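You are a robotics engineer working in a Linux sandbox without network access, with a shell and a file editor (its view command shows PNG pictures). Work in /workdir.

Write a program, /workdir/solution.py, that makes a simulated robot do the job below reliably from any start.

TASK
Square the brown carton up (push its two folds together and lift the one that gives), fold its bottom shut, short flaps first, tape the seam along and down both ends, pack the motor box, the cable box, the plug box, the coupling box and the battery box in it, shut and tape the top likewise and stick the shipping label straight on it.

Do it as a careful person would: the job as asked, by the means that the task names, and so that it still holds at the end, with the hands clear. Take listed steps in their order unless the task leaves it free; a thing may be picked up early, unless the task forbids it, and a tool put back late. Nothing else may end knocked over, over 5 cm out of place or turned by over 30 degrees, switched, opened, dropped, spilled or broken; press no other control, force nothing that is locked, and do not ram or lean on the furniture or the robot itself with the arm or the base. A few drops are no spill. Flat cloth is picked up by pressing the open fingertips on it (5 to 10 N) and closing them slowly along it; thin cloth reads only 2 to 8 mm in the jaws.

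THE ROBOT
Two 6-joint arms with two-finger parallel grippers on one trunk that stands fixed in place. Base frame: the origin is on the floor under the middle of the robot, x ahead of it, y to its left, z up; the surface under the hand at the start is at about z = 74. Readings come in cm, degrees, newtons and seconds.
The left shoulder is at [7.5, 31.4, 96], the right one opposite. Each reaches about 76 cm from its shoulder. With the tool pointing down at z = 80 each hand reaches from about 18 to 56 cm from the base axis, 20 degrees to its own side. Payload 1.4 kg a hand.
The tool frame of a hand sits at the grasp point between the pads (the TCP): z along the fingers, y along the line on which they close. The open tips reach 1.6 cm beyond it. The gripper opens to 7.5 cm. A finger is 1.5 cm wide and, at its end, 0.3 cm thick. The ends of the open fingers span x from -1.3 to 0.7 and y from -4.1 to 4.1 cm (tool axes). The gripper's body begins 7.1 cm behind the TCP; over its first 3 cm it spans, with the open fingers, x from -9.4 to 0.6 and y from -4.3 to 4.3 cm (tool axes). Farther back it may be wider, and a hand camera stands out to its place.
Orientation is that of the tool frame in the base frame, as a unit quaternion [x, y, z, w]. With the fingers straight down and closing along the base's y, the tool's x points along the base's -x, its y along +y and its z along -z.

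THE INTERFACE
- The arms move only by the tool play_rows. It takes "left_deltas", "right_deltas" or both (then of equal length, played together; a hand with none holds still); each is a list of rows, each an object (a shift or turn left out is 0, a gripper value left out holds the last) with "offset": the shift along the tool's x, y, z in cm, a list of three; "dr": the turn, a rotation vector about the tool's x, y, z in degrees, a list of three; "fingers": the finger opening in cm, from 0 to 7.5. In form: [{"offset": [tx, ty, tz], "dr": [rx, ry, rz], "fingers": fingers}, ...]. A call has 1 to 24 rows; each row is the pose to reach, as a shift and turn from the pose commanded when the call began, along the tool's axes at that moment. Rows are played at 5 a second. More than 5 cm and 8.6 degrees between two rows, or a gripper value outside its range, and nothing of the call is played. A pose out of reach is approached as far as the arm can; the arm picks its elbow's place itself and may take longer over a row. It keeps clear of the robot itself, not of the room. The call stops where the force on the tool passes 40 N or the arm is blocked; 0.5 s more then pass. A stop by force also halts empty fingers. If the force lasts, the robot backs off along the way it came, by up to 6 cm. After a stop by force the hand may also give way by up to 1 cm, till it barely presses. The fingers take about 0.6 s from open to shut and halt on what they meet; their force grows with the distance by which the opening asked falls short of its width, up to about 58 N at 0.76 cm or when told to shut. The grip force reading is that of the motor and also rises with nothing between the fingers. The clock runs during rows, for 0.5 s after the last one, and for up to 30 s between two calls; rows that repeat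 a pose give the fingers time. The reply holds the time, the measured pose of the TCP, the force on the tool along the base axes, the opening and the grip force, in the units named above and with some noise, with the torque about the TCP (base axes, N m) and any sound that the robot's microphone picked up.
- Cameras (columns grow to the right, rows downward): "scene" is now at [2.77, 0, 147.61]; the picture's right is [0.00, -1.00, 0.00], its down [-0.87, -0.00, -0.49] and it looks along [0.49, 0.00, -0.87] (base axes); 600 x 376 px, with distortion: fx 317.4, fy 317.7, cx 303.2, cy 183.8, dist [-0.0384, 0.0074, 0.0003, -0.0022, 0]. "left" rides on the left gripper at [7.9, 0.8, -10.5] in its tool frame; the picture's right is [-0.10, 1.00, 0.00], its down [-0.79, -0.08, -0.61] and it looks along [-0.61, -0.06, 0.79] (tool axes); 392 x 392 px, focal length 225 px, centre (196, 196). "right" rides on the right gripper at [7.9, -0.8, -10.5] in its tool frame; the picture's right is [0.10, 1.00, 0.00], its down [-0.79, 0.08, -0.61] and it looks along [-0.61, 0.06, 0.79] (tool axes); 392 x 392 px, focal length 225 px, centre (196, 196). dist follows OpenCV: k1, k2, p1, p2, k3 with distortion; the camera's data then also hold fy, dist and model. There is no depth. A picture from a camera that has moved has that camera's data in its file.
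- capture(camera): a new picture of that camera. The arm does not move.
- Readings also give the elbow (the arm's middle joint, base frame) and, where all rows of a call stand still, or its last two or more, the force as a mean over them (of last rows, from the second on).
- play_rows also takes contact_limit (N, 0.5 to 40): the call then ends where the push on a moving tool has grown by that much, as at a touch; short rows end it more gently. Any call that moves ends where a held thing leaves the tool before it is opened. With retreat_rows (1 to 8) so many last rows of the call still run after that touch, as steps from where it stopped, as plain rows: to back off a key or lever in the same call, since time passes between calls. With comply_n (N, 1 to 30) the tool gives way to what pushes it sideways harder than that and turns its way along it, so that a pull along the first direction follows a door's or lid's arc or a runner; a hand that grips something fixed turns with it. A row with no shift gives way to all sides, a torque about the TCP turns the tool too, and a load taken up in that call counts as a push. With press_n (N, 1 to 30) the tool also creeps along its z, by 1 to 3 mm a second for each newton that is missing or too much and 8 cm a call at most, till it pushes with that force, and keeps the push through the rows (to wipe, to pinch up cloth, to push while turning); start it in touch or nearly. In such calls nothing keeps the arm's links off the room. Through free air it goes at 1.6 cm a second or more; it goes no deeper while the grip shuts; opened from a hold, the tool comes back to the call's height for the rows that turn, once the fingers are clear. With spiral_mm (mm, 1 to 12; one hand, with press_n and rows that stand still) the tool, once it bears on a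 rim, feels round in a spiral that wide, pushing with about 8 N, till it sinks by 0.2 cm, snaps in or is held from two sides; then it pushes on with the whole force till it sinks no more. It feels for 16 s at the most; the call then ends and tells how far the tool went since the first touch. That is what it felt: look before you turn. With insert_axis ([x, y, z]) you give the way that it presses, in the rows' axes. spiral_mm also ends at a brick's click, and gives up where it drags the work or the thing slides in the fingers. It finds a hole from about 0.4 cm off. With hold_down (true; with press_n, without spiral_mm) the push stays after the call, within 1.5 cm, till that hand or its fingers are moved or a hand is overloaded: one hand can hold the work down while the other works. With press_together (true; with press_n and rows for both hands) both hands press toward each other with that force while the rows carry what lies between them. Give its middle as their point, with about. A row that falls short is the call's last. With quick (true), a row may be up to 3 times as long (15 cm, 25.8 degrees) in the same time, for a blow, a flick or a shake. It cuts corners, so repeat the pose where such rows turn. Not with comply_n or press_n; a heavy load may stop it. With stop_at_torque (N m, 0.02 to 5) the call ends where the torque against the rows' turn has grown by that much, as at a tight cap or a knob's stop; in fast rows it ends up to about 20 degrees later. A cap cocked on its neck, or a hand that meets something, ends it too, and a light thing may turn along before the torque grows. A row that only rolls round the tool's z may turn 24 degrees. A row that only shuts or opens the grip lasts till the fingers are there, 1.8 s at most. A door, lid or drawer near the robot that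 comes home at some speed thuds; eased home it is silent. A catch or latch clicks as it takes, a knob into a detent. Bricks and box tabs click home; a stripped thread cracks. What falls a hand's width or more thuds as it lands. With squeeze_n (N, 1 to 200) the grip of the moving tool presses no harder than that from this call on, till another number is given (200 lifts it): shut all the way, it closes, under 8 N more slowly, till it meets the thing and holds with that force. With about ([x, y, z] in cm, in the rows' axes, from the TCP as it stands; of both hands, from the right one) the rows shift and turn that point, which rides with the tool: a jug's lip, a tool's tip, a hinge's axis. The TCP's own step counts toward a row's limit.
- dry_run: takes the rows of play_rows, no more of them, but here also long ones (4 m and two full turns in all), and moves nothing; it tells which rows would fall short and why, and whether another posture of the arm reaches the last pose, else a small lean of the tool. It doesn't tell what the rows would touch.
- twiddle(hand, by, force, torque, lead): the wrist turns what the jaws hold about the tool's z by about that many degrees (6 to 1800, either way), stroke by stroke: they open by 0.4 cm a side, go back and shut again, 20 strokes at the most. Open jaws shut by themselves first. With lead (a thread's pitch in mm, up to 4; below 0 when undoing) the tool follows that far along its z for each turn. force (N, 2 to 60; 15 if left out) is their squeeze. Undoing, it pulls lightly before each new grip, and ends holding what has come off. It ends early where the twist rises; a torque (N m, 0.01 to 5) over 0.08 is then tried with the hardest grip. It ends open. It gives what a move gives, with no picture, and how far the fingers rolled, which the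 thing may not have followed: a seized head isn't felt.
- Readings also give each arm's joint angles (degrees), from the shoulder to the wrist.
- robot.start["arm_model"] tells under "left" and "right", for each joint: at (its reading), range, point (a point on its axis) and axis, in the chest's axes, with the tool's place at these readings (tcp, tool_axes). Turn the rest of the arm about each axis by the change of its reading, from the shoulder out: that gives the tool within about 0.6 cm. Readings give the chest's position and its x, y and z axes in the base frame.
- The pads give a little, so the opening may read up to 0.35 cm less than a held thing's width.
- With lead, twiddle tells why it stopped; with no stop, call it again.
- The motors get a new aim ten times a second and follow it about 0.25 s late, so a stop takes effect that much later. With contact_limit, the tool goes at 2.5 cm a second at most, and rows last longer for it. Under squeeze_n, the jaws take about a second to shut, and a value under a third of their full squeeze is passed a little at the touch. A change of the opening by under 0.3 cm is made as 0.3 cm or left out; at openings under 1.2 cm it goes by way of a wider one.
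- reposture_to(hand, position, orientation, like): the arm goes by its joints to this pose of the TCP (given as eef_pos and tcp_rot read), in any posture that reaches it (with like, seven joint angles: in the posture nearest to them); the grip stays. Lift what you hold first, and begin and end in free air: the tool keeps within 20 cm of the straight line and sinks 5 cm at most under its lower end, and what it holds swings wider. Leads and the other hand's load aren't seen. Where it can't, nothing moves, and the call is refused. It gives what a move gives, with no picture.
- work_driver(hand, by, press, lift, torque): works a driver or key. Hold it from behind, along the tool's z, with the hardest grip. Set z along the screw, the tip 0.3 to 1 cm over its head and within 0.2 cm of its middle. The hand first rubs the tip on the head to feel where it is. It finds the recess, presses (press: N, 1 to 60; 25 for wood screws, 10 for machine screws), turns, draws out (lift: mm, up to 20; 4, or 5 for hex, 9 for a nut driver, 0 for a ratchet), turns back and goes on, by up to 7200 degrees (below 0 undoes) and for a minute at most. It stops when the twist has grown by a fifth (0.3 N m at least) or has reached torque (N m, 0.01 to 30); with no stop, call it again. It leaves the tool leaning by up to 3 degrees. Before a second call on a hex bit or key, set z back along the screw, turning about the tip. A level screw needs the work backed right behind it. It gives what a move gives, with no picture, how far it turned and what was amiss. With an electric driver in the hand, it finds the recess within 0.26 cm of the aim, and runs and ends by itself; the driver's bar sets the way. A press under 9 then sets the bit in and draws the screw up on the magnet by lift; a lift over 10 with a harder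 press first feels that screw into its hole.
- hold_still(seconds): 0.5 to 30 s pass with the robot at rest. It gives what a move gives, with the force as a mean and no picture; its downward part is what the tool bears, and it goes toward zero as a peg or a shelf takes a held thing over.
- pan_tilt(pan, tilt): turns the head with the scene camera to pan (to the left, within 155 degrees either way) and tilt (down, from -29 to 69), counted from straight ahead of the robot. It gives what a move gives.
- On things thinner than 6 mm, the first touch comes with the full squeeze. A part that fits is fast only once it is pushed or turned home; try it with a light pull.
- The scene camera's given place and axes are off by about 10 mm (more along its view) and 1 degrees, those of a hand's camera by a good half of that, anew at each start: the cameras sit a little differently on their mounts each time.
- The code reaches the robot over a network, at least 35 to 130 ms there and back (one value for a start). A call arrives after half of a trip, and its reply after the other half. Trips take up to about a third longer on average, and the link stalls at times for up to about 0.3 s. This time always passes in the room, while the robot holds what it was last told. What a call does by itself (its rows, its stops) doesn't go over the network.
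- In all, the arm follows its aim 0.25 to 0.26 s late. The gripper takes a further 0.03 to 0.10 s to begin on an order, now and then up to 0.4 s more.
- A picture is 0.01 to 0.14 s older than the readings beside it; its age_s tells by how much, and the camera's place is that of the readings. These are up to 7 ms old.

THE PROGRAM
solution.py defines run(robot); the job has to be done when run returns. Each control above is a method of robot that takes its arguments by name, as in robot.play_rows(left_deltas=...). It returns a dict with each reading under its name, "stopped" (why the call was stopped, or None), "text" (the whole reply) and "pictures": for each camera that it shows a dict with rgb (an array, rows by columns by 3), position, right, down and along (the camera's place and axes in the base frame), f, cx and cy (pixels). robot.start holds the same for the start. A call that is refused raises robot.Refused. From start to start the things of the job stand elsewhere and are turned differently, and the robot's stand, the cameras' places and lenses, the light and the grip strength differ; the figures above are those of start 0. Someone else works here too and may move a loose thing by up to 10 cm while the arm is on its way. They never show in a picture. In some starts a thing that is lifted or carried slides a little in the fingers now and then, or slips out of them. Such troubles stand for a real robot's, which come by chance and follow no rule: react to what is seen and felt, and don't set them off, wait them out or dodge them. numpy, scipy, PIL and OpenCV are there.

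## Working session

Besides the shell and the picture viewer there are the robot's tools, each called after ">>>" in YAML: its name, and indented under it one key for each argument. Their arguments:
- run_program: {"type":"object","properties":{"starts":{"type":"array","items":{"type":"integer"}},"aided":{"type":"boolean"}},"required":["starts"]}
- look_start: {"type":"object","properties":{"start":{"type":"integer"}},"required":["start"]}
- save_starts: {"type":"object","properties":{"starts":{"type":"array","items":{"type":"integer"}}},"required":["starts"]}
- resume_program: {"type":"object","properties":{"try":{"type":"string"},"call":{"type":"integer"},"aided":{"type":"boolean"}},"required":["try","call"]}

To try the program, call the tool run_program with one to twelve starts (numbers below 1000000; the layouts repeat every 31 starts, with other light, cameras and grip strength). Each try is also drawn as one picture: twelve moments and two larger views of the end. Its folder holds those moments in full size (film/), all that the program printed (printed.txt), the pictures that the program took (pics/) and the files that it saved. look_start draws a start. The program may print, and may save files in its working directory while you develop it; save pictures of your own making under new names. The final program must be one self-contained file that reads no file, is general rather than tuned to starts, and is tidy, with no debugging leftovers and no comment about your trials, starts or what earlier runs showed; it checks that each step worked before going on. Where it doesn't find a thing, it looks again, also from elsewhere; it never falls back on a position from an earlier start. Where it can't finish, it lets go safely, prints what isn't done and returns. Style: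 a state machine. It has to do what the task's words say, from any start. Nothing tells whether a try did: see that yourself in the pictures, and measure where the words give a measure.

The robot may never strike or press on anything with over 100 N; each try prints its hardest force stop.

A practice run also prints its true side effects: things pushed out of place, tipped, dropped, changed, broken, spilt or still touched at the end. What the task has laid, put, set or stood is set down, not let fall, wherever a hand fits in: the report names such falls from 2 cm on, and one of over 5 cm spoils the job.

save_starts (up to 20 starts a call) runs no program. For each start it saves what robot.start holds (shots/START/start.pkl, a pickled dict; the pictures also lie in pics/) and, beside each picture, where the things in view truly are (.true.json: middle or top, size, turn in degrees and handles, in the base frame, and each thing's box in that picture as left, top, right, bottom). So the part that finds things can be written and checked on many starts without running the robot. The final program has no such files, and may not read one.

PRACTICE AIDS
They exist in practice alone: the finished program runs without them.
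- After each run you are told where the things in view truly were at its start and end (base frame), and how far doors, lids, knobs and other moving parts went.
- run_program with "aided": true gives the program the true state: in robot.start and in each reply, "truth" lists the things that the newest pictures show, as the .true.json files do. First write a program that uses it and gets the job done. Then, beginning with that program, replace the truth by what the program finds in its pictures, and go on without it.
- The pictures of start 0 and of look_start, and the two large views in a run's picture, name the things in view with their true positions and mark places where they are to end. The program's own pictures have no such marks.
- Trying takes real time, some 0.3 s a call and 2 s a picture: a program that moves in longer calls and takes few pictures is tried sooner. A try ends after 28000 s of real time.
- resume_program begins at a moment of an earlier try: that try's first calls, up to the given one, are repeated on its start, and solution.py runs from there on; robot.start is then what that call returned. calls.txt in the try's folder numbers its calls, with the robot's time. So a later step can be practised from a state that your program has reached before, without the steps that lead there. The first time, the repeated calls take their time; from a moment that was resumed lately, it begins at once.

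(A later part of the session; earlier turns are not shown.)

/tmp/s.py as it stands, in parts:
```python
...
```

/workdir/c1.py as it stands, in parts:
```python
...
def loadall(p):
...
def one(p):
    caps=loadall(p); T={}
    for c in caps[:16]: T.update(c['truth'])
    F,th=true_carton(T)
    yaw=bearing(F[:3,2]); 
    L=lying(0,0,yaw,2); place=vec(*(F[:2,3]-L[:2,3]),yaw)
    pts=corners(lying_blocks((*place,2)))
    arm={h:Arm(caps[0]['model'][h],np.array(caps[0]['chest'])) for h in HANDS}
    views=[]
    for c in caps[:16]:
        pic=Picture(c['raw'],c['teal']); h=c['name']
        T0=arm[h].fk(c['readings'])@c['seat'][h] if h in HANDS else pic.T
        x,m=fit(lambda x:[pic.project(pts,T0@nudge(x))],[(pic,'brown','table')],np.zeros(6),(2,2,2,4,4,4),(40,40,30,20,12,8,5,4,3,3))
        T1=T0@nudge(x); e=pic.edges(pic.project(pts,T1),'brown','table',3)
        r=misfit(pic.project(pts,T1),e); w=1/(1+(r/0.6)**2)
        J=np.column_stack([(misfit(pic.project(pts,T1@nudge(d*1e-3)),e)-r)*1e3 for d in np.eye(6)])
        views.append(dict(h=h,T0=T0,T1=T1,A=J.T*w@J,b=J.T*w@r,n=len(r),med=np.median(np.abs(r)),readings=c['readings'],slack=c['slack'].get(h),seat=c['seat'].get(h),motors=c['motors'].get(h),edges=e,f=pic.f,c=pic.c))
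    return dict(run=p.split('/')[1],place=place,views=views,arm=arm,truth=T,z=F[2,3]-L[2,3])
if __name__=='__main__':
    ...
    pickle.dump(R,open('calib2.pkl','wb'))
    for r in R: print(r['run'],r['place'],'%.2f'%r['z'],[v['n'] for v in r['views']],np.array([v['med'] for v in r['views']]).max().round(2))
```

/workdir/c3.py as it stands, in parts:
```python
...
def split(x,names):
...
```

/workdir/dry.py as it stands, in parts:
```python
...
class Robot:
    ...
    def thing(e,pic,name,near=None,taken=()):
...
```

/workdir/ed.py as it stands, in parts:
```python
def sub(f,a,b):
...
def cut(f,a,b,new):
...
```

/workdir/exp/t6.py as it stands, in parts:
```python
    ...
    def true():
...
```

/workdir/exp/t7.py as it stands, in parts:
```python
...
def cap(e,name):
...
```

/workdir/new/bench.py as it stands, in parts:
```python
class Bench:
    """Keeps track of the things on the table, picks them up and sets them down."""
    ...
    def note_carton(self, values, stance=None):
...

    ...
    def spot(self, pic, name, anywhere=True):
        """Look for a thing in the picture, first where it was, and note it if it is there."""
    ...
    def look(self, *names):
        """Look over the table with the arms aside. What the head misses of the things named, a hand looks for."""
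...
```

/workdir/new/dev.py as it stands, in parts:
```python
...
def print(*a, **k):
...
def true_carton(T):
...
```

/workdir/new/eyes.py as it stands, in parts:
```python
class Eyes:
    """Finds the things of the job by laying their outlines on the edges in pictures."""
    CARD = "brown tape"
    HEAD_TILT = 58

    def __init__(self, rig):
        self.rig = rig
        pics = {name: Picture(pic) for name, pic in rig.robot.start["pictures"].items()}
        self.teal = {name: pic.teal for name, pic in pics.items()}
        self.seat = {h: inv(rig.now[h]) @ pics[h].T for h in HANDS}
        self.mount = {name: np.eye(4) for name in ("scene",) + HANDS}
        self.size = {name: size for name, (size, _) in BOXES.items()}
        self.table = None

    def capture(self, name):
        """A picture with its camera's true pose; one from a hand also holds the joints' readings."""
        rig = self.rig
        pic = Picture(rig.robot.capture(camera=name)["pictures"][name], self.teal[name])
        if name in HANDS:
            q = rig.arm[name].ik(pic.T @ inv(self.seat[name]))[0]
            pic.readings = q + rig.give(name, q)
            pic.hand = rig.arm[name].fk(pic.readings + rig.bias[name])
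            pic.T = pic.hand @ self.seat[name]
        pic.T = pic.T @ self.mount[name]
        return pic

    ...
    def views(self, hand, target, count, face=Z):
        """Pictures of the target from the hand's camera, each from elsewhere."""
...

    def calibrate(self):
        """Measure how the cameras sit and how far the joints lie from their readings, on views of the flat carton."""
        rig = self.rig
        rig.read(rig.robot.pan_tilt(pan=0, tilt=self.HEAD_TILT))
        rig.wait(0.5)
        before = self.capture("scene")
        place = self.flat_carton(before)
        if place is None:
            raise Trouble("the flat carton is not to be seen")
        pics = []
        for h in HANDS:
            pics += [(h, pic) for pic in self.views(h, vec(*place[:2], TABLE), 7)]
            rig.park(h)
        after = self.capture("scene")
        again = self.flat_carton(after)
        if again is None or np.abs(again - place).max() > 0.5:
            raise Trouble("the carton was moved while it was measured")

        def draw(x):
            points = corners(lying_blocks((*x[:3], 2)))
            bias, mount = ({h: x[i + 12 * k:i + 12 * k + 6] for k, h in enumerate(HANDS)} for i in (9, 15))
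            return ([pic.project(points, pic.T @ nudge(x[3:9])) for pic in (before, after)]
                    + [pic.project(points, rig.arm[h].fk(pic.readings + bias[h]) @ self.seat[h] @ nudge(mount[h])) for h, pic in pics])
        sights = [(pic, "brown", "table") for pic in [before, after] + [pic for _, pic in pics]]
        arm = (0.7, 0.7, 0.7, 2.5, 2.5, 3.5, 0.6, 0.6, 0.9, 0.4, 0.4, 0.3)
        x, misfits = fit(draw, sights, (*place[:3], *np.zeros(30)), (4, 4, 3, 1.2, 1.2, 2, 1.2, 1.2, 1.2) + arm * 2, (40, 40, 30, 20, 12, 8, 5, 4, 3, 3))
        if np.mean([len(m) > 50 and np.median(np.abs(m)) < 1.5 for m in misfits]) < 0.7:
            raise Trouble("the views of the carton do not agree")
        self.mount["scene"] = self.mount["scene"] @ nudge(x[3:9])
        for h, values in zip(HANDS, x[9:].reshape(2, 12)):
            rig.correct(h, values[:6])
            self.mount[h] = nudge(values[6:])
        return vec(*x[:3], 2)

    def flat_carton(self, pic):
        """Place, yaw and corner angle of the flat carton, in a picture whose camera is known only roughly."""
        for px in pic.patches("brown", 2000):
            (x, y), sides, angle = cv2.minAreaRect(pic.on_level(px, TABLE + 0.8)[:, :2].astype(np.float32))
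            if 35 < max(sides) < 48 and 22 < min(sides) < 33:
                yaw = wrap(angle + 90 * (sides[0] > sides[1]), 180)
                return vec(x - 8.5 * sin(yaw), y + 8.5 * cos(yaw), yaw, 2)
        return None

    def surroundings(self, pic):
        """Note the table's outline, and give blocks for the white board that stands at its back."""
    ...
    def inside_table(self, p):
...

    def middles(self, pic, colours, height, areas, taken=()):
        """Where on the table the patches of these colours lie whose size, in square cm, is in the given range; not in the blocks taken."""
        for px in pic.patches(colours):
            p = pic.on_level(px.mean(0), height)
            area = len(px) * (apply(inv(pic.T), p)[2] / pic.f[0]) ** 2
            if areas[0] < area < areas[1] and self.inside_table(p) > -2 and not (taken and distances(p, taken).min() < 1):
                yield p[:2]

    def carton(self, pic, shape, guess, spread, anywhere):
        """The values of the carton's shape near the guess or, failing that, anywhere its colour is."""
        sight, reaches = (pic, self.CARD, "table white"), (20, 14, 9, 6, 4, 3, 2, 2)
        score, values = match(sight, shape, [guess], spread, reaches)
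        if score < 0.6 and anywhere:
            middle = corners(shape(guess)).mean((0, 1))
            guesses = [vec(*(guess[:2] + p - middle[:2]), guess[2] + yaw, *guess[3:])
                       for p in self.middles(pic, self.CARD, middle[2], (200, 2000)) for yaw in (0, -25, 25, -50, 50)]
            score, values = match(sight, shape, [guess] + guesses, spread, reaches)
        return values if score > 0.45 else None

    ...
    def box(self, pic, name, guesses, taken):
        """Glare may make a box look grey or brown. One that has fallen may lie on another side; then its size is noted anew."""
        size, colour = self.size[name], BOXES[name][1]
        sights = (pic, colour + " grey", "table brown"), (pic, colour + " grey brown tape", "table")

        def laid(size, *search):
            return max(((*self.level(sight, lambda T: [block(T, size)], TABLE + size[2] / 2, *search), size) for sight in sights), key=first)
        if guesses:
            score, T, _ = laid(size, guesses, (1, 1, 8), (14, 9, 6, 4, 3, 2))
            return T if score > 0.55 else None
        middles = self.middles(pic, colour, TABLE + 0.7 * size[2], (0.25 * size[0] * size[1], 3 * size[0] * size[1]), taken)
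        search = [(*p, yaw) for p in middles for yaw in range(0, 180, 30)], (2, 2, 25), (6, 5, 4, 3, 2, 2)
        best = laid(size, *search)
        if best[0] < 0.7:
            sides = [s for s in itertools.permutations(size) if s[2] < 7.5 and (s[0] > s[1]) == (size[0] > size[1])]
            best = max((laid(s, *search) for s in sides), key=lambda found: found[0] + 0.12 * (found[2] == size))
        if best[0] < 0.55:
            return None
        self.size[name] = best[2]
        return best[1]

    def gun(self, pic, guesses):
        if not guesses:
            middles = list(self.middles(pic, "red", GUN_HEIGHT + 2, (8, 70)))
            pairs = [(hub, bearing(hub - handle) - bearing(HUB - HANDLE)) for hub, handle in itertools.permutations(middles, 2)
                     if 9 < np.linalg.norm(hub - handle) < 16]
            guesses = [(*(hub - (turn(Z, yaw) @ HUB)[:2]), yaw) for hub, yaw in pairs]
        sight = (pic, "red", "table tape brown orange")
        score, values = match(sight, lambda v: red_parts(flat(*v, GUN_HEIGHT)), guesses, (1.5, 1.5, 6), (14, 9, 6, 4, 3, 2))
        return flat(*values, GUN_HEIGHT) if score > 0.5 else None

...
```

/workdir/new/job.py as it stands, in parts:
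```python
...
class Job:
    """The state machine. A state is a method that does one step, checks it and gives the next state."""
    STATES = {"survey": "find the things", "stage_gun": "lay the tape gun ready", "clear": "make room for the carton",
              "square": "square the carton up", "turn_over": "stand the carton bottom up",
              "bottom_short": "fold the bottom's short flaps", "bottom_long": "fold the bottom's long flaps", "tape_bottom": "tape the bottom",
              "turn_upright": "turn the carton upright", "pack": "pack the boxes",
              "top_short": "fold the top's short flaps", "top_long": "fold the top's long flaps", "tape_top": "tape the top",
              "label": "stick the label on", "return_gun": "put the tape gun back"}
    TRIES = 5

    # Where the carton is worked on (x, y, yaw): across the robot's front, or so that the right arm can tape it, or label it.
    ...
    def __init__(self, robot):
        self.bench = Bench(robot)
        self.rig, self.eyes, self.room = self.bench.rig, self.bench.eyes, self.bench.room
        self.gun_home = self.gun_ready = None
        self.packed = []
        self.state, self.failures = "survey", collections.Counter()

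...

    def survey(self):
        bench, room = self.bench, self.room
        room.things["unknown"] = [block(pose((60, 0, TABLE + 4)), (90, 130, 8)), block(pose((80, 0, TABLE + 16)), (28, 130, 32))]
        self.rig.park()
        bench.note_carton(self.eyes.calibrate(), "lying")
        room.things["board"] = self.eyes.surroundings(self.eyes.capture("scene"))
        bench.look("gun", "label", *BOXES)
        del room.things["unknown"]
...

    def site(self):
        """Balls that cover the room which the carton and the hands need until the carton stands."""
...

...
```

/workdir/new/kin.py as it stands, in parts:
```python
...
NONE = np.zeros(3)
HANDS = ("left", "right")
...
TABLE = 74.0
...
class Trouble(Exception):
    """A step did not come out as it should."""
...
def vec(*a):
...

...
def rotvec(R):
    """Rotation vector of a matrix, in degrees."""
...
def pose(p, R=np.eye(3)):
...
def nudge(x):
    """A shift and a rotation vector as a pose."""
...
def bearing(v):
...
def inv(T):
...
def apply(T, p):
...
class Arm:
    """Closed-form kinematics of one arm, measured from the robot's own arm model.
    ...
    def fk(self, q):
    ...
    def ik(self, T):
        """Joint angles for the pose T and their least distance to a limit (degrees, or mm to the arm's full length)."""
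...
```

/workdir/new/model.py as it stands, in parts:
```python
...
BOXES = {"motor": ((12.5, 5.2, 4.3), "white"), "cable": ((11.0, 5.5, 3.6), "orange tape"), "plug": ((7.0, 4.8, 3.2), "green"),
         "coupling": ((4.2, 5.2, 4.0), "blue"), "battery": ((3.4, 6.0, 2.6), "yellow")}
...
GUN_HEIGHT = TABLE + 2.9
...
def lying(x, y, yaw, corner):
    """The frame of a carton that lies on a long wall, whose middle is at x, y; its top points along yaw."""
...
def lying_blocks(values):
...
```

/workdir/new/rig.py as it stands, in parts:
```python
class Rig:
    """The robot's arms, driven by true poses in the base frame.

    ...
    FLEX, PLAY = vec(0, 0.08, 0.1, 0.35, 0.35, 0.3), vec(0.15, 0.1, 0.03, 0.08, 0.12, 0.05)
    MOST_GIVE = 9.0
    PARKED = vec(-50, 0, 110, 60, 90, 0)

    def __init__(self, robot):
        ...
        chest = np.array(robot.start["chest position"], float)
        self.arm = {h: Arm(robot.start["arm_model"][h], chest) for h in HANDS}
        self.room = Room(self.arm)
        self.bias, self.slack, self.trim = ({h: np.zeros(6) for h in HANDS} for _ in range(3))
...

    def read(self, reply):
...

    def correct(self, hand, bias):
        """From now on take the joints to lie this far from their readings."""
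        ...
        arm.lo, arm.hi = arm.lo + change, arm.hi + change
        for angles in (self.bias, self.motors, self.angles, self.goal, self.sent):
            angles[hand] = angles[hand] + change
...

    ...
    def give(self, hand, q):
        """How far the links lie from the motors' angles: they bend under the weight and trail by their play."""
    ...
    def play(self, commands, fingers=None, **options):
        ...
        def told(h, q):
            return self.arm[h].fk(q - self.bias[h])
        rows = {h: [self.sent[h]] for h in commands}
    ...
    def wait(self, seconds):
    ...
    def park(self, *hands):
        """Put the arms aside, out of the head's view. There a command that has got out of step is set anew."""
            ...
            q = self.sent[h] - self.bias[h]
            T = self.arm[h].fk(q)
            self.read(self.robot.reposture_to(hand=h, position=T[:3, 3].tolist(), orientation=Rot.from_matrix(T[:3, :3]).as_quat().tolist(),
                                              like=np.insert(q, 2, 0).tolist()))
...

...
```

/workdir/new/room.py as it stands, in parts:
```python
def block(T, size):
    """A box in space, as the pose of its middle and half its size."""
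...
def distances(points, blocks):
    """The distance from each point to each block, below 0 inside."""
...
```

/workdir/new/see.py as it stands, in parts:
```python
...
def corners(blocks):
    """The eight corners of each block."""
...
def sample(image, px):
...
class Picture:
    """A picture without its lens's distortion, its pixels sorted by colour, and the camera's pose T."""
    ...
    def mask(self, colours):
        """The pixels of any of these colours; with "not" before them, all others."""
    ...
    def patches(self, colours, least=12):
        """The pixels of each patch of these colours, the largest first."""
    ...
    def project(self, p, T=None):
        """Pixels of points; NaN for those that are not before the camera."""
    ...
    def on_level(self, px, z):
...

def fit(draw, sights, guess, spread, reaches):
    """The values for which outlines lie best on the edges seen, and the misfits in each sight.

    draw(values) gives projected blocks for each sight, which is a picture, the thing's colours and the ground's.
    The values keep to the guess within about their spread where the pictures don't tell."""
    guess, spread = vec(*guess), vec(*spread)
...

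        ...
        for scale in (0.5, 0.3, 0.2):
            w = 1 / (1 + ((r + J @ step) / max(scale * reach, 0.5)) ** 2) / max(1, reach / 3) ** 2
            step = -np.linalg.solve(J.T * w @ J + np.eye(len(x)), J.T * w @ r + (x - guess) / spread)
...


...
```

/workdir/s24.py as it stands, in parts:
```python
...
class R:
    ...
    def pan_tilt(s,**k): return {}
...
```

```bash
cd /workdir; python3 - <<'E'
s=open('c1.py').read()
s=s.replace("""    views=[]
""","""    views=[]
    st=pickle.load(open('shots/%s/start.pkl'%p.split('/')[1][-2:],'rb'))
    seat={h:inv(arm[h].fk(np.array(st[h+'_joint angles'])[Arm.USED]))@Picture(st['pictures'][h]).T for h in HANDS}
    seat2={h:inv(pose(st[h+'_eef_pos'],Rot.from_quat(st[h+'_tcp_rot']).as_matrix()))@Picture(st['pictures'][h]).T for h in HANDS}
    D=seat['left']@inv(caps[0]['seat']['left']); D2=seat['left']@inv(seat2['left']); print(D[:3,3],rotvec(D[:3,:3]),D2[:3,3],rotvec(D2[:3,:3]),seat['left'][:3,3],seat2['left'][:3,3],rotvec(seat['left'][:3,:3]))
    class G:
        load={h:(0.0,NONE) for h in HANDS}; FLEX,PLAY=Rig.FLEX,Rig.PLAY
        burden=Rig.burden; weight=Rig.weight; give=Rig.give
    g=G(); g.arm=arm
""")
s=s.replace("""        T0=arm""","""        c['seat']=seat; g.slack=c['slack']
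        if h in HANDS:
            q=arm[h].ik(pic.T@inv(seat[h]))[0]; c['readings']=q+g.give(h,q); c['motors']={h:q}
        T0=arm""")
s=s.replace("    for r in R: print","    for r in R[:0]: print")
open('c1.py','w').write(s)
E
python3 c1.py; python3 c6.py mean+base+ref+tilt  mean+base+ref+tilt+flex+play mean+base+ref+flex+play+len+tilt+mmean mean+base+ref+flex+play+tilt+mmean/flex:0.05 mean+base+ref+flex+play+tilt+mmean/play:0.05  mean+base+ref+flex+play+tilt+mmean/tilt:0.3 mean+base+ref+flex+play+tilt+mmean/base:0.1
```

```text
[ 0.15 -0.03  0.38] [0.1  0.8  0.01] [-0.03  0.01  0.01] [-0.02 -0.06 -0.04] [  7.87   0.82 -10.5 ] [  7.88   0.81 -10.51] [-28.53 -31.39  91.75]
[0.15 0.05 0.39] [-0.27  0.77  0.  ] [ 0.04  0.02 -0.  ] [-0.02  0.12 -0.04] [  7.94   0.72 -10.53] [  7.92   0.71 -10.51] [-28.34 -31.35  91.92]
[0.15 0.06 0.37] [-0.25  0.76 -0.01] [-0.03  0.03  0.02] [-0.07 -0.03 -0.14] [  7.84   0.75 -10.52] [  7.87   0.76 -10.54] [-28.43 -31.27  91.74]
[ 0.12 -0.11  0.46] [0.56 0.69 0.01] [-0.   -0.02 -0.  ] [ 0.04 -0.07 -0.03] [  7.88   0.69 -10.54] [  7.87   0.7  -10.55] [-28.47 -31.41  91.89]
[0.15 0.05 0.33] [-0.19  0.73 -0.01] [-0.02 -0.03 -0.03] [-0.05 -0.02  0.04] [  7.97   0.74 -10.52] [  7.99   0.78 -10.5 ] [-28.44 -31.35  91.79]
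[ 0.11 -0.13  0.46] [0.65 0.62 0.  ] [ 0.04  0.01 -0.02] [-0.06  0.02 -0.02] [  7.95   0.73 -10.55] [  7.91   0.73 -10.52] [-28.57 -31.34  91.81]
[0.15 0.05 0.36] [-0.23  0.75  0.  ] [ 0.02 -0.02  0.04] [0.03 0.06 0.06] [  7.93   0.82 -10.52] [  7.91   0.83 -10.55] [-28.4  -31.39  91.86]
[ 0.09 -0.15  0.46] [0.74 0.51 0.01] [0.01 0.03 0.02] [ 0.05 -0.05 -0.01] [  8.     0.86 -10.52] [  7.98   0.82 -10.54] [-28.31 -31.43  91.7 ]
[ 0.09 -0.1   0.3 ] [0.5  0.51 0.01] [-0.04  0.03 -0.  ] [-0.07 -0.02  0.  ] [  7.85   0.89 -10.53] [  7.88   0.87 -10.53] [-28.36 -31.39  91.89]
[ 0.07 -0.07  0.31] [0.47 0.55 0.  ] [-0.   -0.03 -0.01] [-0.05  0.01  0.03] [  8.     0.75 -10.53] [  8.     0.78 -10.51] [-28.46 -31.39  91.81]
[ 0.12 -0.11  0.46] [0.59 0.67 0.01] [-0.03 -0.04 -0.04] [-0.09 -0.   -0.01] [  7.96   0.78 -10.55] [  7.99   0.84 -10.51] [-28.36 -31.31  91.75]
[0.15 0.05 0.4 ] [-0.29  0.78  0.01] [ 0.03 -0.01  0.04] [0.04 0.01 0.07] [  7.96   0.72 -10.52] [  7.93   0.72 -10.56] [-28.38 -31.31  91.92]
['mean', 'base', 'ref', 'tilt'] [] chi2 70.3 evidence 127.6
    {'mean': array([-0.07, -0.31, -0.12, -0.44, -0.15,  0.5 ]), 'base': array([-0.01,  0.05, -0.36]), 'ref': array([  1.69, -18.17,  14.12]), 'tilt': array([-0.08, -0.64])} 
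    sd [0.51 0.34 0.59 2.15 1.48 1.6  0.34 0.3  0.72 0.35 0.37 0.36]
['mean', 'base', 'ref', 'tilt', 'flex', 'play'] [] chi2 66.1 evidence 125.7
    {'mean': array([-0.09, -0.1 ,  0.12, -0.44, -0.09,  0.49]), 'base': array([-0.05,  0.06, -0.33]), 'ref': array([  1.51, -18.56,  14.79]), 'tilt': array([-0.08, -0.68]), 'flex': array([-0.02, -0.09,  0.26,  0.44, -0.2 ]), 'play': array([ 0.02, -0.01,  0.01, -0.05, -0.06,  0.02])} 
    sd [0.5  0.33 0.57 2.14 1.51 1.61 0.34 0.31 0.72 0.34 0.36 0.36]
['mean', 'base', 'ref', 'flex', 'play', 'len', 'tilt', 'mmean'] [] chi2 63.3 evidence 124.2
    {'mean': array([-0.01,  0.09,  0.06, -0.53, -0.41,  0.6 ]), 'base': array([ 0.1 ,  0.09, -0.41]), 'ref': array([  1.52, -20.29,  16.91]), 'flex': array([-0.03, -0.11,  0.31,  0.39, -0.2 ]), 'play': array([ 0.01, -0.03,  0.  , -0.04, -0.06,  0.02]), 'len': array([-0.15, -0.21,  0.02]), 'tilt': array([-0.09, -0.69]), 'mmean': array([-0.14,  0.05, -0.13, -0.01,  0.05, -0.33])} 
    sd [0.49 0.32 0.54 2.14 1.49 1.52 0.33 0.3  0.72 0.34 0.36 0.35]
['mean', 'base', 'ref', 'flex', 'play', 'tilt', 'mmean'] [('flex', 0.05)] chi2 58.2 evidence 122.3
    {'mean': array([-0.08, -0.1 ,  0.16, -0.46, -0.08,  0.5 ]), 'base': array([-0.02,  0.09, -0.3 ]), 'ref': array([ 7.22, -4.1 , -4.92]), 'flex': array([-0.01, -0.09,  0.29,  0.43, -0.18]), 'play': array([ 0.02, -0.01,  0.02, -0.06, -0.05,  0.02]), 'tilt': array([-0.09, -0.69]), 'mmean': array([-0.15, -0.08,  0.03, -0.01,  0.08, -0.35])} 
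    sd [0.49 0.34 0.56 2.1  1.51 1.56 0.33 0.3  0.74 0.34 0.33 0.31 0.03 0.05 0.05 0.05 0.05]
['mean', 'base', 'ref', 'flex', 'play', 'tilt', 'mmean'] [('play', 0.05)] chi2 62.2 evidence 126.9
    {'mean': array([-0.08, -0.08,  0.18, -0.44, -0.07,  0.5 ]), 'base': array([-0.05,  0.08, -0.32]), 'ref': array([  1.8 , -19.63,  15.35]), 'flex': array([-0.02, -0.11,  0.28,  0.44, -0.2 ]), 'play': array([ 0.02, -0.01,  0.02, -0.05, -0.06,  0.02]), 'tilt': array([-0.08, -0.69]), 'mmean': array([-0.14, -0.09,  0.04, -0.01,  0.06, -0.34])} 
    sd [0.5  0.34 0.56 2.14 1.5  1.56 0.33 0.29 0.72 0.34 0.34 0.34 0.04 0.05 0.04 0.05 0.04 0.05]
['mean', 'base', 'ref', 'flex', 'play', 'tilt', 'mmean'] [('tilt', 0.3)] chi2 58.9 evidence 123.8
    {'mean': array([-0.11,  0.03, -0.07, -0.39, -0.1 ,  0.47]), 'base': array([-0.06,  0.07, -0.35]), 'ref': array([  7.82, -21.56,   9.26]), 'flex': array([-0.01, -0.06,  0.33,  0.61, -0.12]), 'play': array([ 0.02, -0.02,  0.01, -0.06, -0.05,  0.02]), 'tilt': array([-0.06, -0.77]), 'mmean': array([-0.14, -0.09,  0.03, -0.  ,  0.06, -0.36])} 
    sd [0.48 0.31 0.57 2.08 1.53 1.54 0.33 0.29 0.71 0.35 0.34 0.34 0.25 0.19]
['mean', 'base', 'ref', 'flex', 'play', 'tilt', 'mmean'] [('base', 0.1)] chi2 58.1 evidence 121.4
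    {'mean': array([-0.08, -0.09,  0.15, -0.38, -0.08,  0.49]), 'base': array([-0.04,  0.08, -0.33]), 'ref': array([ 4.75, -1.72, -4.51]), 'flex': array([-0.01, -0.11,  0.3 ,  0.47, -0.2 ]), 'play': array([ 0.02, -0.01,  0.02, -0.06, -0.05,  0.02]), 'tilt': array([-0.09, -0.7 ]), 'mmean': array([-0.15, -0.09,  0.04, -0.01,  0.08, -0.36])} 
    sd [0.48 0.35 0.55 2.13 1.51 1.56 0.34 0.29 0.71 0.34 0.33 0.29 0.13 0.08 0.08]
```

```bash
cd /workdir
python3 - <<'E'
from ed import *
sub('rig','''    MOST_GIVE = 9.0
''','''    MOST_GIVE = 9.0
    ZEROED = vec(0, 17, 80, 82, 90, 0)
''')
sub('rig','''        self.arm = {h: Arm(robot.start["arm_model"][h], chest) for h in HANDS}
''','''        self.ideal, self.arm = ({h: Arm(robot.start["arm_model"][h], chest) for h in HANDS} for _ in range(2))
''')
cut('rig','''    def correct(self, hand, bias):''','''        for angles in (self.bias''','''    def shift(self, hand, bias):
        """Where the arm's foot lies for these errors of its joints, given that the tool is read right in the posture of its zeroing."""
        return (self.ideal[hand].fk(self.ZEROED) - self.ideal[hand].fk(self.ZEROED + bias))[:3, 3]

    def correct(self, hand, bias, shift):
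        """From now on take the joints to lie this far from their readings, and the arm's foot this far from its model's."""
        arm, change = self.arm[hand], bias - self.bias[hand]
        arm.lo, arm.hi, arm.base = arm.lo + change, arm.hi + change, self.ideal[hand].base + shift
''')
sub('rig','return self.arm[h].fk(q - self.bias[h])','return self.ideal[h].fk(q - self.bias[h])')
sub('rig','T = self.arm[h].fk(q)\n            self.read(self.robot.reposture_to','T = self.ideal[h].fk(q)\n            self.read(self.robot.reposture_to')
sub('eyes','inv(rig.now[h]) @ pics[h].T','inv(rig.ideal[h].fk(rig.motors[h])) @ pics[h].T')
sub('eyes','q = rig.arm[name].ik(pic.T','q = rig.ideal[name].ik(pic.T')
E
cat ed.py; grep -n "def correct" -B5 -A9 new/rig.py
```

```text
def sub(f,a,b):
    f='/workdir/new/%s.py'%f; s=open(f).read(); assert s.count(a)==1,(f,a,s.count(a)); open(f,'w').write(s.replace(a,b))
def cut(f,a,b,new):
    f='/workdir/new/%s.py'%f; s=open(f).read(); assert s.count(a)==1,(f,a,s.count(a)); i=s.index(a); j=s.index(b,i+1) if b else len(s); open(f,'w').write(s[:i]+new+s[j:])
37-
38-    def shift(self, hand, bias):
39-        """Where the arm's foot lies for these errors of its joints, given that the tool is read right in the posture of its zeroing."""
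40-        return (self.ideal[hand].fk(self.ZEROED) - self.ideal[hand].fk(self.ZEROED + bias))[:3, 3]
41-
42:    def correct(self, hand, bias, shift):
43-        """From now on take the joints to lie this far from their readings, and the arm's foot this far from its model's."""
44-        arm, change = self.arm[hand], bias - self.bias[hand]
45-        arm.lo, arm.hi, arm.base = arm.lo + change, arm.hi + change, self.ideal[hand].base + shift
46-        for angles in (self.bias, self.motors, self.angles, self.goal, self.sent):
47-            angles[hand] = angles[hand] + change
48-        self.now[hand] = arm.fk(self.angles[hand])
49-
50-    def aimed(self, hand):
51-        return self.arm[hand].fk(self.goal[hand])
```

```bash
cd /workdir; python3 - <<'E'
from ed import *
cut('eyes','    def calibrate(self):','    def flat_carton','''    def calibrate(self):
        """Measure how the cameras sit and how far the joints lie from their readings, on views of the flat carton. Gives its values."""
        rig = self.rig
        self.mount["scene"] = np.eye(4)
        rig.read(rig.robot.pan_tilt(pan=0, tilt=self.HEAD_TILT))
        rig.wait(0.5)
        before = self.capture("scene")
        place = self.flat_carton(before)
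        if place is None:
            raise Trouble("the flat carton is not to be seen")
        pics = []
        for h in HANDS:
            pics += [(h, pic) for pic in self.views(h, vec(*place[:2], TABLE), 7)]
            rig.park(h)
        after = self.capture("scene")
        again = self.flat_carton(after)
        if again is None or np.abs(again - place).max() > 0.5:
            raise Trouble("the carton was moved while it was measured")
        return self.reconcile(place, after, pics)

    def reconcile(self, place, scene, pics):
        """Fit the carton's place and slant, the head camera's error, and each arm's joint errors, foot and camera mount."""
        rig = self.rig

        def arms(x):
            return {h: (v[:6], rig.shift(h, v[:6]) + v[6:9], nudge(v[9:])) for h, v in zip(HANDS, x[12:].reshape(2, 15))}

        def draw(x):
            points = apply(pose((*x[:2], TABLE)) @ nudge(vec(0, 0, *x[3:6], 0)) @ pose((0, 0, -TABLE)), corners(lying_blocks((0, 0, x[2], 2))))
            errors, px = arms(x), [scene.project(points, scene.T @ nudge(x[6:12]))]
            for h, pic in pics:
                bias, shift, mount = errors[h]
                px.append(pic.project(points, pose(shift) @ rig.ideal[h].fk(pic.readings + bias) @ self.seat[h] @ mount))
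            return px
        sights = [(pic, "brown", "table") for pic in [scene] + [pic for _, pic in pics]]
        arm = (0.5, 0.4, 0.6, 2.2, 1.6, 1.7, 0.15, 0.1, 0.1, 0.35, 0.35, 0.7, 0.35, 0.35, 0.45)
        x, misfits = fit(draw, sights, (*place[:3], 0, 0, self.SLANT, *np.zeros(36)), (4, 4, 3, 0.1, 0.2, 0.2, 0.6, 0.6, 1.7, 0.6, 0.6, 0.7) + arm * 2,
                         (40, 40, 30, 20, 12, 8, 5, 4, 3, 3), self.NOISE)
        if np.mean([len(m) > 50 and np.median(np.abs(m)) < 1.5 for m in misfits]) < 0.7:
            raise Trouble("the views of the carton do not agree")
        self.mount["scene"] = nudge(x[6:12])
        for h, (bias, shift, self.mount[h]) in arms(x).items():
            rig.correct(h, bias, shift)
        return vec(*x[:3], 2)

''')
sub('eyes','''    HEAD_TILT = 58
''','''    HEAD_TILT = 58
    SLANT = 0.65  # the flat carton seems to slope away by so many degrees, its near edges being in shade
    NOISE = 3
''')
sub('see','def fit(draw, sights, guess, spread, reaches):','def fit(draw, sights, guess, spread, reaches, noise=1):')
sub('see','/ max(1, reach / 3) ** 2','/ max(noise, reach / 3) ** 2')
sub('see','''where the pictures don't tell."""''','''where the pictures, good to noise pixels, don't tell."""''')
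E
cat > c7.py <<'E'
from c1 import *
from types import SimpleNamespace as NS
def setup(p):
    caps=loadall(p); st=pickle.load(open('shots/%s/start.pkl'%p.split('/')[1][-2:],'rb'))
    rig=Rig(NS(start=st)); eyes=Eyes(rig); pics=[]
    for c in caps[:16]:
        rig.robot.capture=lambda camera:{'pictures':{camera:c['raw']}}; rig.slack=c['slack']
        pics.append((c['name'],eyes.capture(c['name'])))
    T={}
    for c in caps[:17]: T.update(c['truth'])
    return rig,eyes,pics,T,caps
def one(p):
    rig,eyes,pics,T,caps=setup(p); F,_=true_carton(T); yaw=bearing(F[:3,2]); true=vec(*(F[:2,3]-lying(0,0,yaw,2)[:2,3]),yaw); out=[]
    place=eyes.flat_carton(pics[0][1])
    for eyes.NOISE,eyes.SLANT in CASES:
        v=eyes.reconcile(place,pics[-1][1],pics[1:-1]); rig.robot.capture=lambda camera:{'pictures':{camera:caps[16]['raw']}}
        pic=eyes.capture('scene'); eyes.surroundings(pic); E=[]
        for n,k in [(b,b+' box') for b in BOXES]+[('gun','red tape gun'),('label','shipping label')]:
            P=eyes.thing(pic,n)
            E.append((P[:2,3]-T[k]['centre'][:2]) if P is not None and k in T else (np.nan,)*2)
        out.append((v[:3]-true,np.array(E),np.concatenate([rig.bias[h] for h in HANDS])))
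    return out
CASES=[(1,0.65),(2,0.65),(3,0.65),(5,0.65),(3,0)]
if __name__=='__main__':
    O=Pool(2).map(one,sorted(glob.glob('runs/*/cap.pkl')))
    for i,c in enumerate(CASES):
        e=np.array([o[i][0] for o in O]); E=np.array([o[i][1] for o in O])
        print(c,'carton mean',e.mean(0),'sd',e.std(0),'max',np.abs(e).max(0),'things mean',np.nanmean(E,(0,1)),'rms',np.sqrt(np.nanmean(E**2,(0,1))),'max',np.nanmax(np.abs(E)).round(2),'missed',np.argwhere(np.isnan(E[...,0])).tolist())
    for o in O: print(o[2][0],o[2][2].round(1))
E
time python3 c7.py
```

```text
(1, 0.65) carton mean [-0.49 -0.03 -0.03] sd [0.14 0.07 0.32] max [0.69 0.17 0.78] things mean [-0.77 -0.13] rms [0.85 0.41] max 1.55 missed [[7, 1]]
(2, 0.65) carton mean [-0.48 -0.01 -0.04] sd [0.12 0.06 0.29] max [0.69 0.1  0.63] things mean [-0.73 -0.12] rms [0.8  0.39] max 1.56 missed [[7, 1]]
(3, 0.65) carton mean [-0.49 -0.   -0.06] sd [0.11 0.06 0.26] max [0.7  0.09 0.5 ] things mean [-0.71 -0.11] rms [0.78 0.37] max 1.61 missed [[7, 1]]
(5, 0.65) carton mean [-0.52  0.01 -0.08] sd [0.1  0.06 0.24] max [0.7  0.11 0.48] things mean [-0.68 -0.07] rms [0.78 0.34] max 1.71 missed [[7, 1]]
(3, 0) carton mean [-0.41  0.   -0.04] sd [0.12 0.06 0.23] max [0.65 0.1  0.48] things mean [-0.61 -0.09] rms [0.69 0.35] max 1.48 missed [[7, 1]]
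[-0.43  0.   -0.  ] [-0.3 -0.5  0.7 -1.7 -0.4  1.9 -0.5  0.3 -1.3 -2.5 -1.3 -0.8]
[-0.54  0.09 -0.4 ] [-0.1 -0.4  0.1  2.  -1.2  0.3 -0.8  0.1 -0.1  0.1 -2.5  0.4]
[-0.7  -0.09 -0.03] [ 0.4 -0.   0.1 -3.1  1.3  0.9  0.2 -0.2  0.6 -3.4 -0.5 -4. ]
[-0.67  0.03  0.01] [ 0.3 -0.3 -0.4 -0.9  0.1  0.5 -0.4 -0.1 -0.3 -0.2 -2.6  2.5]
[-0.44 -0.08  0.12] [ 0.1 -0.   0.2 -2.1  0.9 -0.9 -0.4 -0.3 -0.3 -3.5 -1.5 -0.2]
[-0.54  0.06  0.13] [ 0.2 -0.3  0.6 -0.6  1.4  1.2 -0.3  0.   0.1  3.4 -1.7  1.9]
[-0.38 -0.09  0.05] [ 0.3 -0.3 -0.4  0.9 -0.4  2.5  0.1 -0.3 -0.4 -1.1  0.9 -0. ]
[-0.54 -0.03 -0.21] [ 0.1 -0.2  0.1  2.   1.2 -0.2 -0.5  0.4 -0.3 -4.4 -1.4 -2.7]
[-0.53  0.04 -0.03] [-0.2 -0.2  0.3 -2.4 -0.9  1.7  0.8 -0.2 -0.1 -0.2  2.7  0.7]
[-0.36  0.04  0.49] [-0.8 -0.2 -0.4  3.1 -2.9  3.2  0.2 -0.2 -0.6  3.5  0.8 -0.6]
[-0.36  0.01 -0.29] [-0.4 -0.1 -1.1 -1.6 -1.9  0.7 -0.3  0.1 -0.9 -1.3 -0.6  1.2]
[-0.42 -0.03 -0.5 ] [ 0.6 -0.7 -0.   1.3  1.7 -0.   0.7 -0.  -1.1  1.1  1.7  2.6]
real	3m4.502s
user	5m59.370s
sys	0m1.170s
```

```bash
cd /workdir; cat > c8.py <<'E'
from c7 import *
rig,eyes,pics,T,caps=setup('runs/094_start38/cap.pkl')
eyes.reconcile(eyes.flat_carton(pics[0][1]),pics[-1][1],pics[1:-1])
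ims=[]
for c in caps[16:20]:
    rig.robot.capture=lambda camera:{'pictures':{camera:c['raw']}}; rig.slack=c['slack']
    pic=eyes.capture(c['name'])
    if c['name']=='scene': eyes.surroundings(pic)
    p=pic.project(vec(*T['cable box']['centre'])); x,y=np.clip(p.round().astype(int),50,None)
    print(c['name'],p,pic.tint[int(p[1])-2:int(p[1])+3,int(p[0])-2:int(p[0])+3].mean((0,1)) if np.isfinite(p).all() and p.min()>3 and p.max()<380 else '', eyes.thing(pic,'cable') is not None)
    col=np.zeros_like(pic.rgb)
    for k,v in dict(table=(0,120,120),grey=(128,128,128),brown=(140,90,40),tape=(255,0,255),orange=(255,140,0),yellow=(255,255,0),green=(0,200,0),blue=(0,0,255),red=(255,0,0)).items(): col[pic.colour[k]]=v
    ims.append(np.vstack([cv2.resize(np.pad(i,((0,100),(0,100),(0,0)))[y-50:y+50,x-50:x+50],(300,300),interpolation=cv2.INTER_NEAREST) for i in (pic.rgb,col)]))
cv2.imwrite('view/a.png',np.hstack(ims)[...,::-1])
E
python3 c8.py
```

```text
scene [149.6  194.14] [ 0.56 -0.24] False
scene [149.6  194.14] [ 0.56 -0.24] False
left [358.   108.47] [ 0.42 -0.3 ] True
left [ 94.47 207.27] [ 0.65 -0.51] False
```

View /workdir/view/a.png

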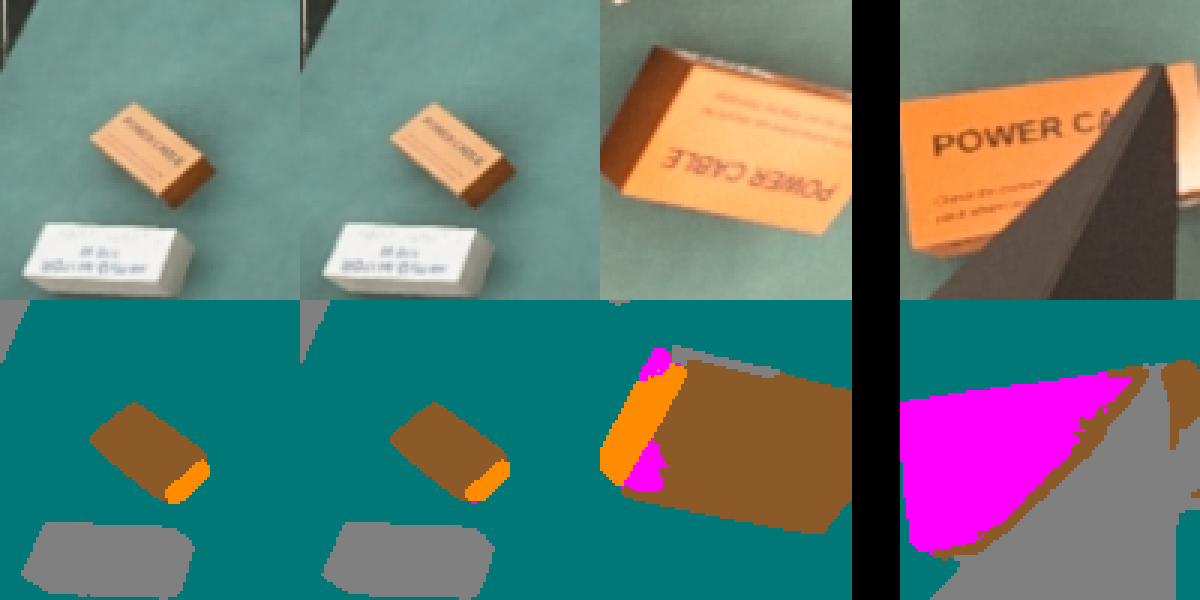

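```bash
cd /workdir; python3 - <<'E'
from ed import *
cut('eyes','    def middles(','    def carton(','''    def middles(self, pic, colours, height, areas, taken=(), glare=""):
        """Where on the table the patches of these colours lie whose size, in square cm, is in the given range; not in the blocks taken.

        glare names colours that part of a patch may show instead."""
        for px in pic.patches(colours + glare):
            p = pic.on_level(px.mean(0), height)
            area = len(px) * (apply(inv(pic.T), p)[2] / pic.f[0]) ** 2
            if areas[0] < area < areas[1] and sample(pic.mask(colours), px).sum() > 6:
                if self.inside_table(p) > -2 and not (taken and distances(p, taken).min() < 1):
                    yield tuple(p[:2].round())

''')
sub('eyes','''        middles = self.middles(pic, colour, TABLE + 0.7 * size[2], (0.25 * size[0] * size[1], 3 * size[0] * size[1]), taken)
''','''        areas = size[0] * size[1] * vec(0.25, 3)
        middles = {p for glare in ("", " grey brown") for p in self.middles(pic, colour, TABLE + 0.7 * size[2], areas, taken, glare)}
''')
sub('eyes','middles = list(self.middles(pic, "red", GUN_HEIGHT + 2, (8, 70)))','middles = np.array(list(self.middles(pic, "red", GUN_HEIGHT + 2, (8, 70))))')
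sub('eyes','''    NOISE = 3
''','')
sub('eyes','3, 3), self.NOISE)','3, 3), 3)')
sub('job','''STATES = {"survey": "find the things", ''','''STATES = {"calibrate": "measure the cameras and the arms", "survey": "find the things",
              ''')
sub('job','self.state, self.failures = "survey",','self.state, self.failures = "calibrate",')
cut('job','    def survey(self):','    def site(','''    def calibrate(self):
        self.room.things["unknown"] = [block(pose((60, 0, TABLE + 4)), (90, 130, 8)), block(pose((80, 0, TABLE + 16)), (28, 130, 32))]
        self.rig.park()
        self.bench.note_carton(self.eyes.calibrate(), "lying")
        return "survey"

    def survey(self):
        self.room.things["board"] = self.eyes.surroundings(self.eyes.capture("scene"))
        self.bench.look("gun", "label", *BOXES)
        del self.room.things["unknown"]
        return "stage_gun"

''')
E
sed -i 's/tuple(p\[:2\].round())/tuple((2 * p[:2]).round() \/ 2)/' new/eyes.py
ls s4*.py; grep -l "shots" s*.py | tail -8 | tr '\n' ' '; cat > v1.py <<'E'
# all saved shots: does the scene picture give every box, the gun and the label?
from nt import *
from types import SimpleNamespace as NS
from multiprocessing import Pool
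def one(s):
    st=pickle.load(open('shots/%d/start.pkl'%s,'rb')); b=Bench(NS(start=st)); e=b.eyes; pic=Picture(st['pictures']['scene'])
    T={t['name']:t for t in (lambda j: j if isinstance(j,list) else j['things'])(json.load(open(glob.glob('shots/%d/**/*scene*.true.json'%s,recursive=True)[0])))}
    place=e.flat_carton(pic)
    if place is None: return s,'no carton'
    b.note_carton(place); b.spot(pic,'carton'); e.surroundings(pic); out=[]
    for n,k in [('gun','red tape gun'),('label','shipping label')]+[(x,x+' box') for x in BOXES]:
        ok=b.spot(pic,n)
        if k in T and (not ok or np.linalg.norm(b.place[n][:2,3]-T[k]['centre'][:2])>5 or n in BOXES and e.size[n]!=BOXES[n][0]): out.append((n,ok and (b.place[n][:2,3].round(),e.size.get(n)),T[k]['centre']))
        if k not in T and ok: out.append((n,'extra',b.place[n][:2,3].round()))
    return s,out
if __name__=='__main__':
    for s,o in Pool(2).imap(one,[k+31*j for j in range(4) for k in range(20)]):
        if o: print(s,o)
E
time python3 v1.py
```

```text
s4.py
s40.py
s41.py
s42.py
s43.py
s26.py s27.py s28.py s31.py s32.py s35.py s7.py search1.py 0 [('label', False, [74.9, -43.0, 81.5])]
1 [('gun', False, [41.1, -34.1, 76.9]), ('label', False, [64.1, -33.0, 81.5])]
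2 [('label', False, [64.5, -38.0, 81.5]), ('plug', False, [65.6, 19.0, 75.6]), ('battery', False, [61.8, 29.9, 75.3])]
3 no carton
4 [('gun', False, [50.0, -44.0, 76.9])]
5 no carton
6 [('label', False, [66.8, -37.1, 81.5]), ('cable', False, [46.9, 39.6, 75.8])]
7 no carton
8 [('label', False, [69.3, -35.2, 81.5]), ('plug', False, [59.4, -5.2, 75.6])]
9 [('gun', False, [36.1, -48.9, 76.9]), ('label', False, [61.0, -43.6, 81.5])]
10 no carton
11 no carton
12 [('label', False, [70.2, -45.3, 81.5]), ('cable', False, [51.8, 40.9, 75.8])]
13 no carton
14 no carton
15 [('label', False, [64.8, -32.1, 81.5])]
16 [('gun', 'extra', array([ 50., -43.]))]
17 [('coupling', False, [60.5, 40.1, 76.0])]
18 no carton
19 no carton
31 [('motor', False, [27.3, 29.6, 76.1]), ('cable', False, [40.1, 25.1, 75.8]), ('plug', False, [61.6, 6.8, 75.6]), ('coupling', False, [52.8, 30.6, 76.0]), ('battery', False, [55.6, 18.6, 75.3])]
32 [('label', False, [64.1, -33.0, 81.5])]
33 [('gun', 'extra', array([ 41., -42.])), ('label', False, [64.5, -38.0, 81.5]), ('plug', False, [65.6, 19.0, 75.6]), ('battery', False, [61.8, 29.9, 75.3])]
34 [('gun', False, [45.5, -42.9, 76.9])]
36 [('label', False, [69.2, -41.6, 81.5])]
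37 [('label', False, [66.8, -37.1, 81.5]), ('cable', False, [46.9, 39.6, 75.8]), ('plug', False, [60.1, 17.2, 75.6])]
38 no carton
39 [('gun', False, [46.7, -37.0, 76.9]), ('label', False, [69.3, -35.2, 81.5]), ('plug', False, [59.4, -5.2, 75.6]), ('coupling', False, [49.8, 42.5, 76.0]), ('battery', False, [57.9, 31.5, 75.3])]
40 [('label', False, [61.0, -43.6, 81.5])]
41 no carton
42 no carton
43 [('label', False, [70.2, -45.3, 81.5]), ('cable', False, [51.8, 40.9, 75.8]), ('plug', False, [59.8, 19.5, 75.6])]
44 [('battery', False, [60.3, 4.9, 75.3])]
45 no carton
46 [('label', False, [64.8, -32.1, 81.5])]
47 no carton
48 [('gun', 'extra', array([ 39., -35.])), ('label', False, [64.5, -33.0, 81.5]), ('motor', False, [26.4, 36.3, 76.1]), ('coupling', False, [60.5, 40.1, 76.0])]
49 no carton
50 no carton
62 [('label', False, [74.9, -43.0, 81.5]), ('coupling', False, [52.8, 30.6, 76.0])]
63 [('label', False, [64.1, -33.0, 81.5])]
64 [('gun', 'extra', array([ 42., -39.])), ('label', False, [64.5, -38.0, 81.5]), ('battery', False, [61.8, 29.9, 75.3])]
65 [('gun', False, [45.5, -42.9, 76.9])]
66 [('gun', False, [50.0, -44.0, 76.9])]
67 no carton
68 [('label', False, [66.8, -37.1, 81.5])]
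69 no carton
70 [('label', False, [69.3, -35.2, 81.5]), ('plug', False, [59.4, -5.2, 75.6])]
71 [('gun', False, [36.1, -48.9, 76.9]), ('label', False, [61.0, -43.6, 81.5])]
72 no carton
73 no carton
74 [('label', False, [70.2, -45.3, 81.5]), ('cable', False, [51.8, 40.9, 75.8])]
75 [('label', False, [64.5, -28.0, 81.5]), ('battery', False, [60.3, 4.9, 75.3])]
76 no carton
77 [('gun', 'extra', array([ 36., -41.])), ('label', False, [64.8, -32.1, 81.5])]
78 [('label', False, [74.2, -45.5, 81.5])]
79 [('label', False, [64.5, -33.0, 81.5]), ('coupling', False, [60.5, 40.1, 76.0])]
80 no carton
81 no carton
93 no carton
94 [('label', False, [64.1, -33.0, 81.5])]
95 [('gun', 'extra', array([ 39., -40.])), ('label', False, [64.5, -38.0, 81.5]), ('plug', False, [65.6, 19.0, 75.6]), ('battery', False, [61.8, 29.9, 75.3])]
96 [('cable', False, [62.9, 32.6, 75.8])]
97 [('gun', False, [50.0, -44.0, 76.9])]
99 [('label', False, [66.8, -37.1, 81.5])]
100 no carton
101 [('plug', False, [59.4, -5.2, 75.6])]
102 [('gun', False, [36.1, -48.9, 76.9]), ('label', False, [61.0, -43.6, 81.5]), ('cable', False, [55.2, 19.6, 75.8]), ('plug', False, [48.9, 30.2, 75.6])]
103 no carton
104 [('coupling', False, [56.0, 30.2, 76.0]), ('battery', False, [65.2, 37.6, 75.3])]
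105 no carton
106 [('cable', False, [45.8, 52.0, 75.8]), ('battery', False, [60.3, 4.9, 75.3])]
107 no carton
109 [('cable', False, [55.3, 35.9, 75.8]), ('coupling', False, [38.8, 26.5, 76.0])]
110 [('coupling', False, [60.5, 40.1, 76.0])]
111 no carton
112 no carton
real	0m56.978s
user	1m48.564s
sys	0m2.678s
```

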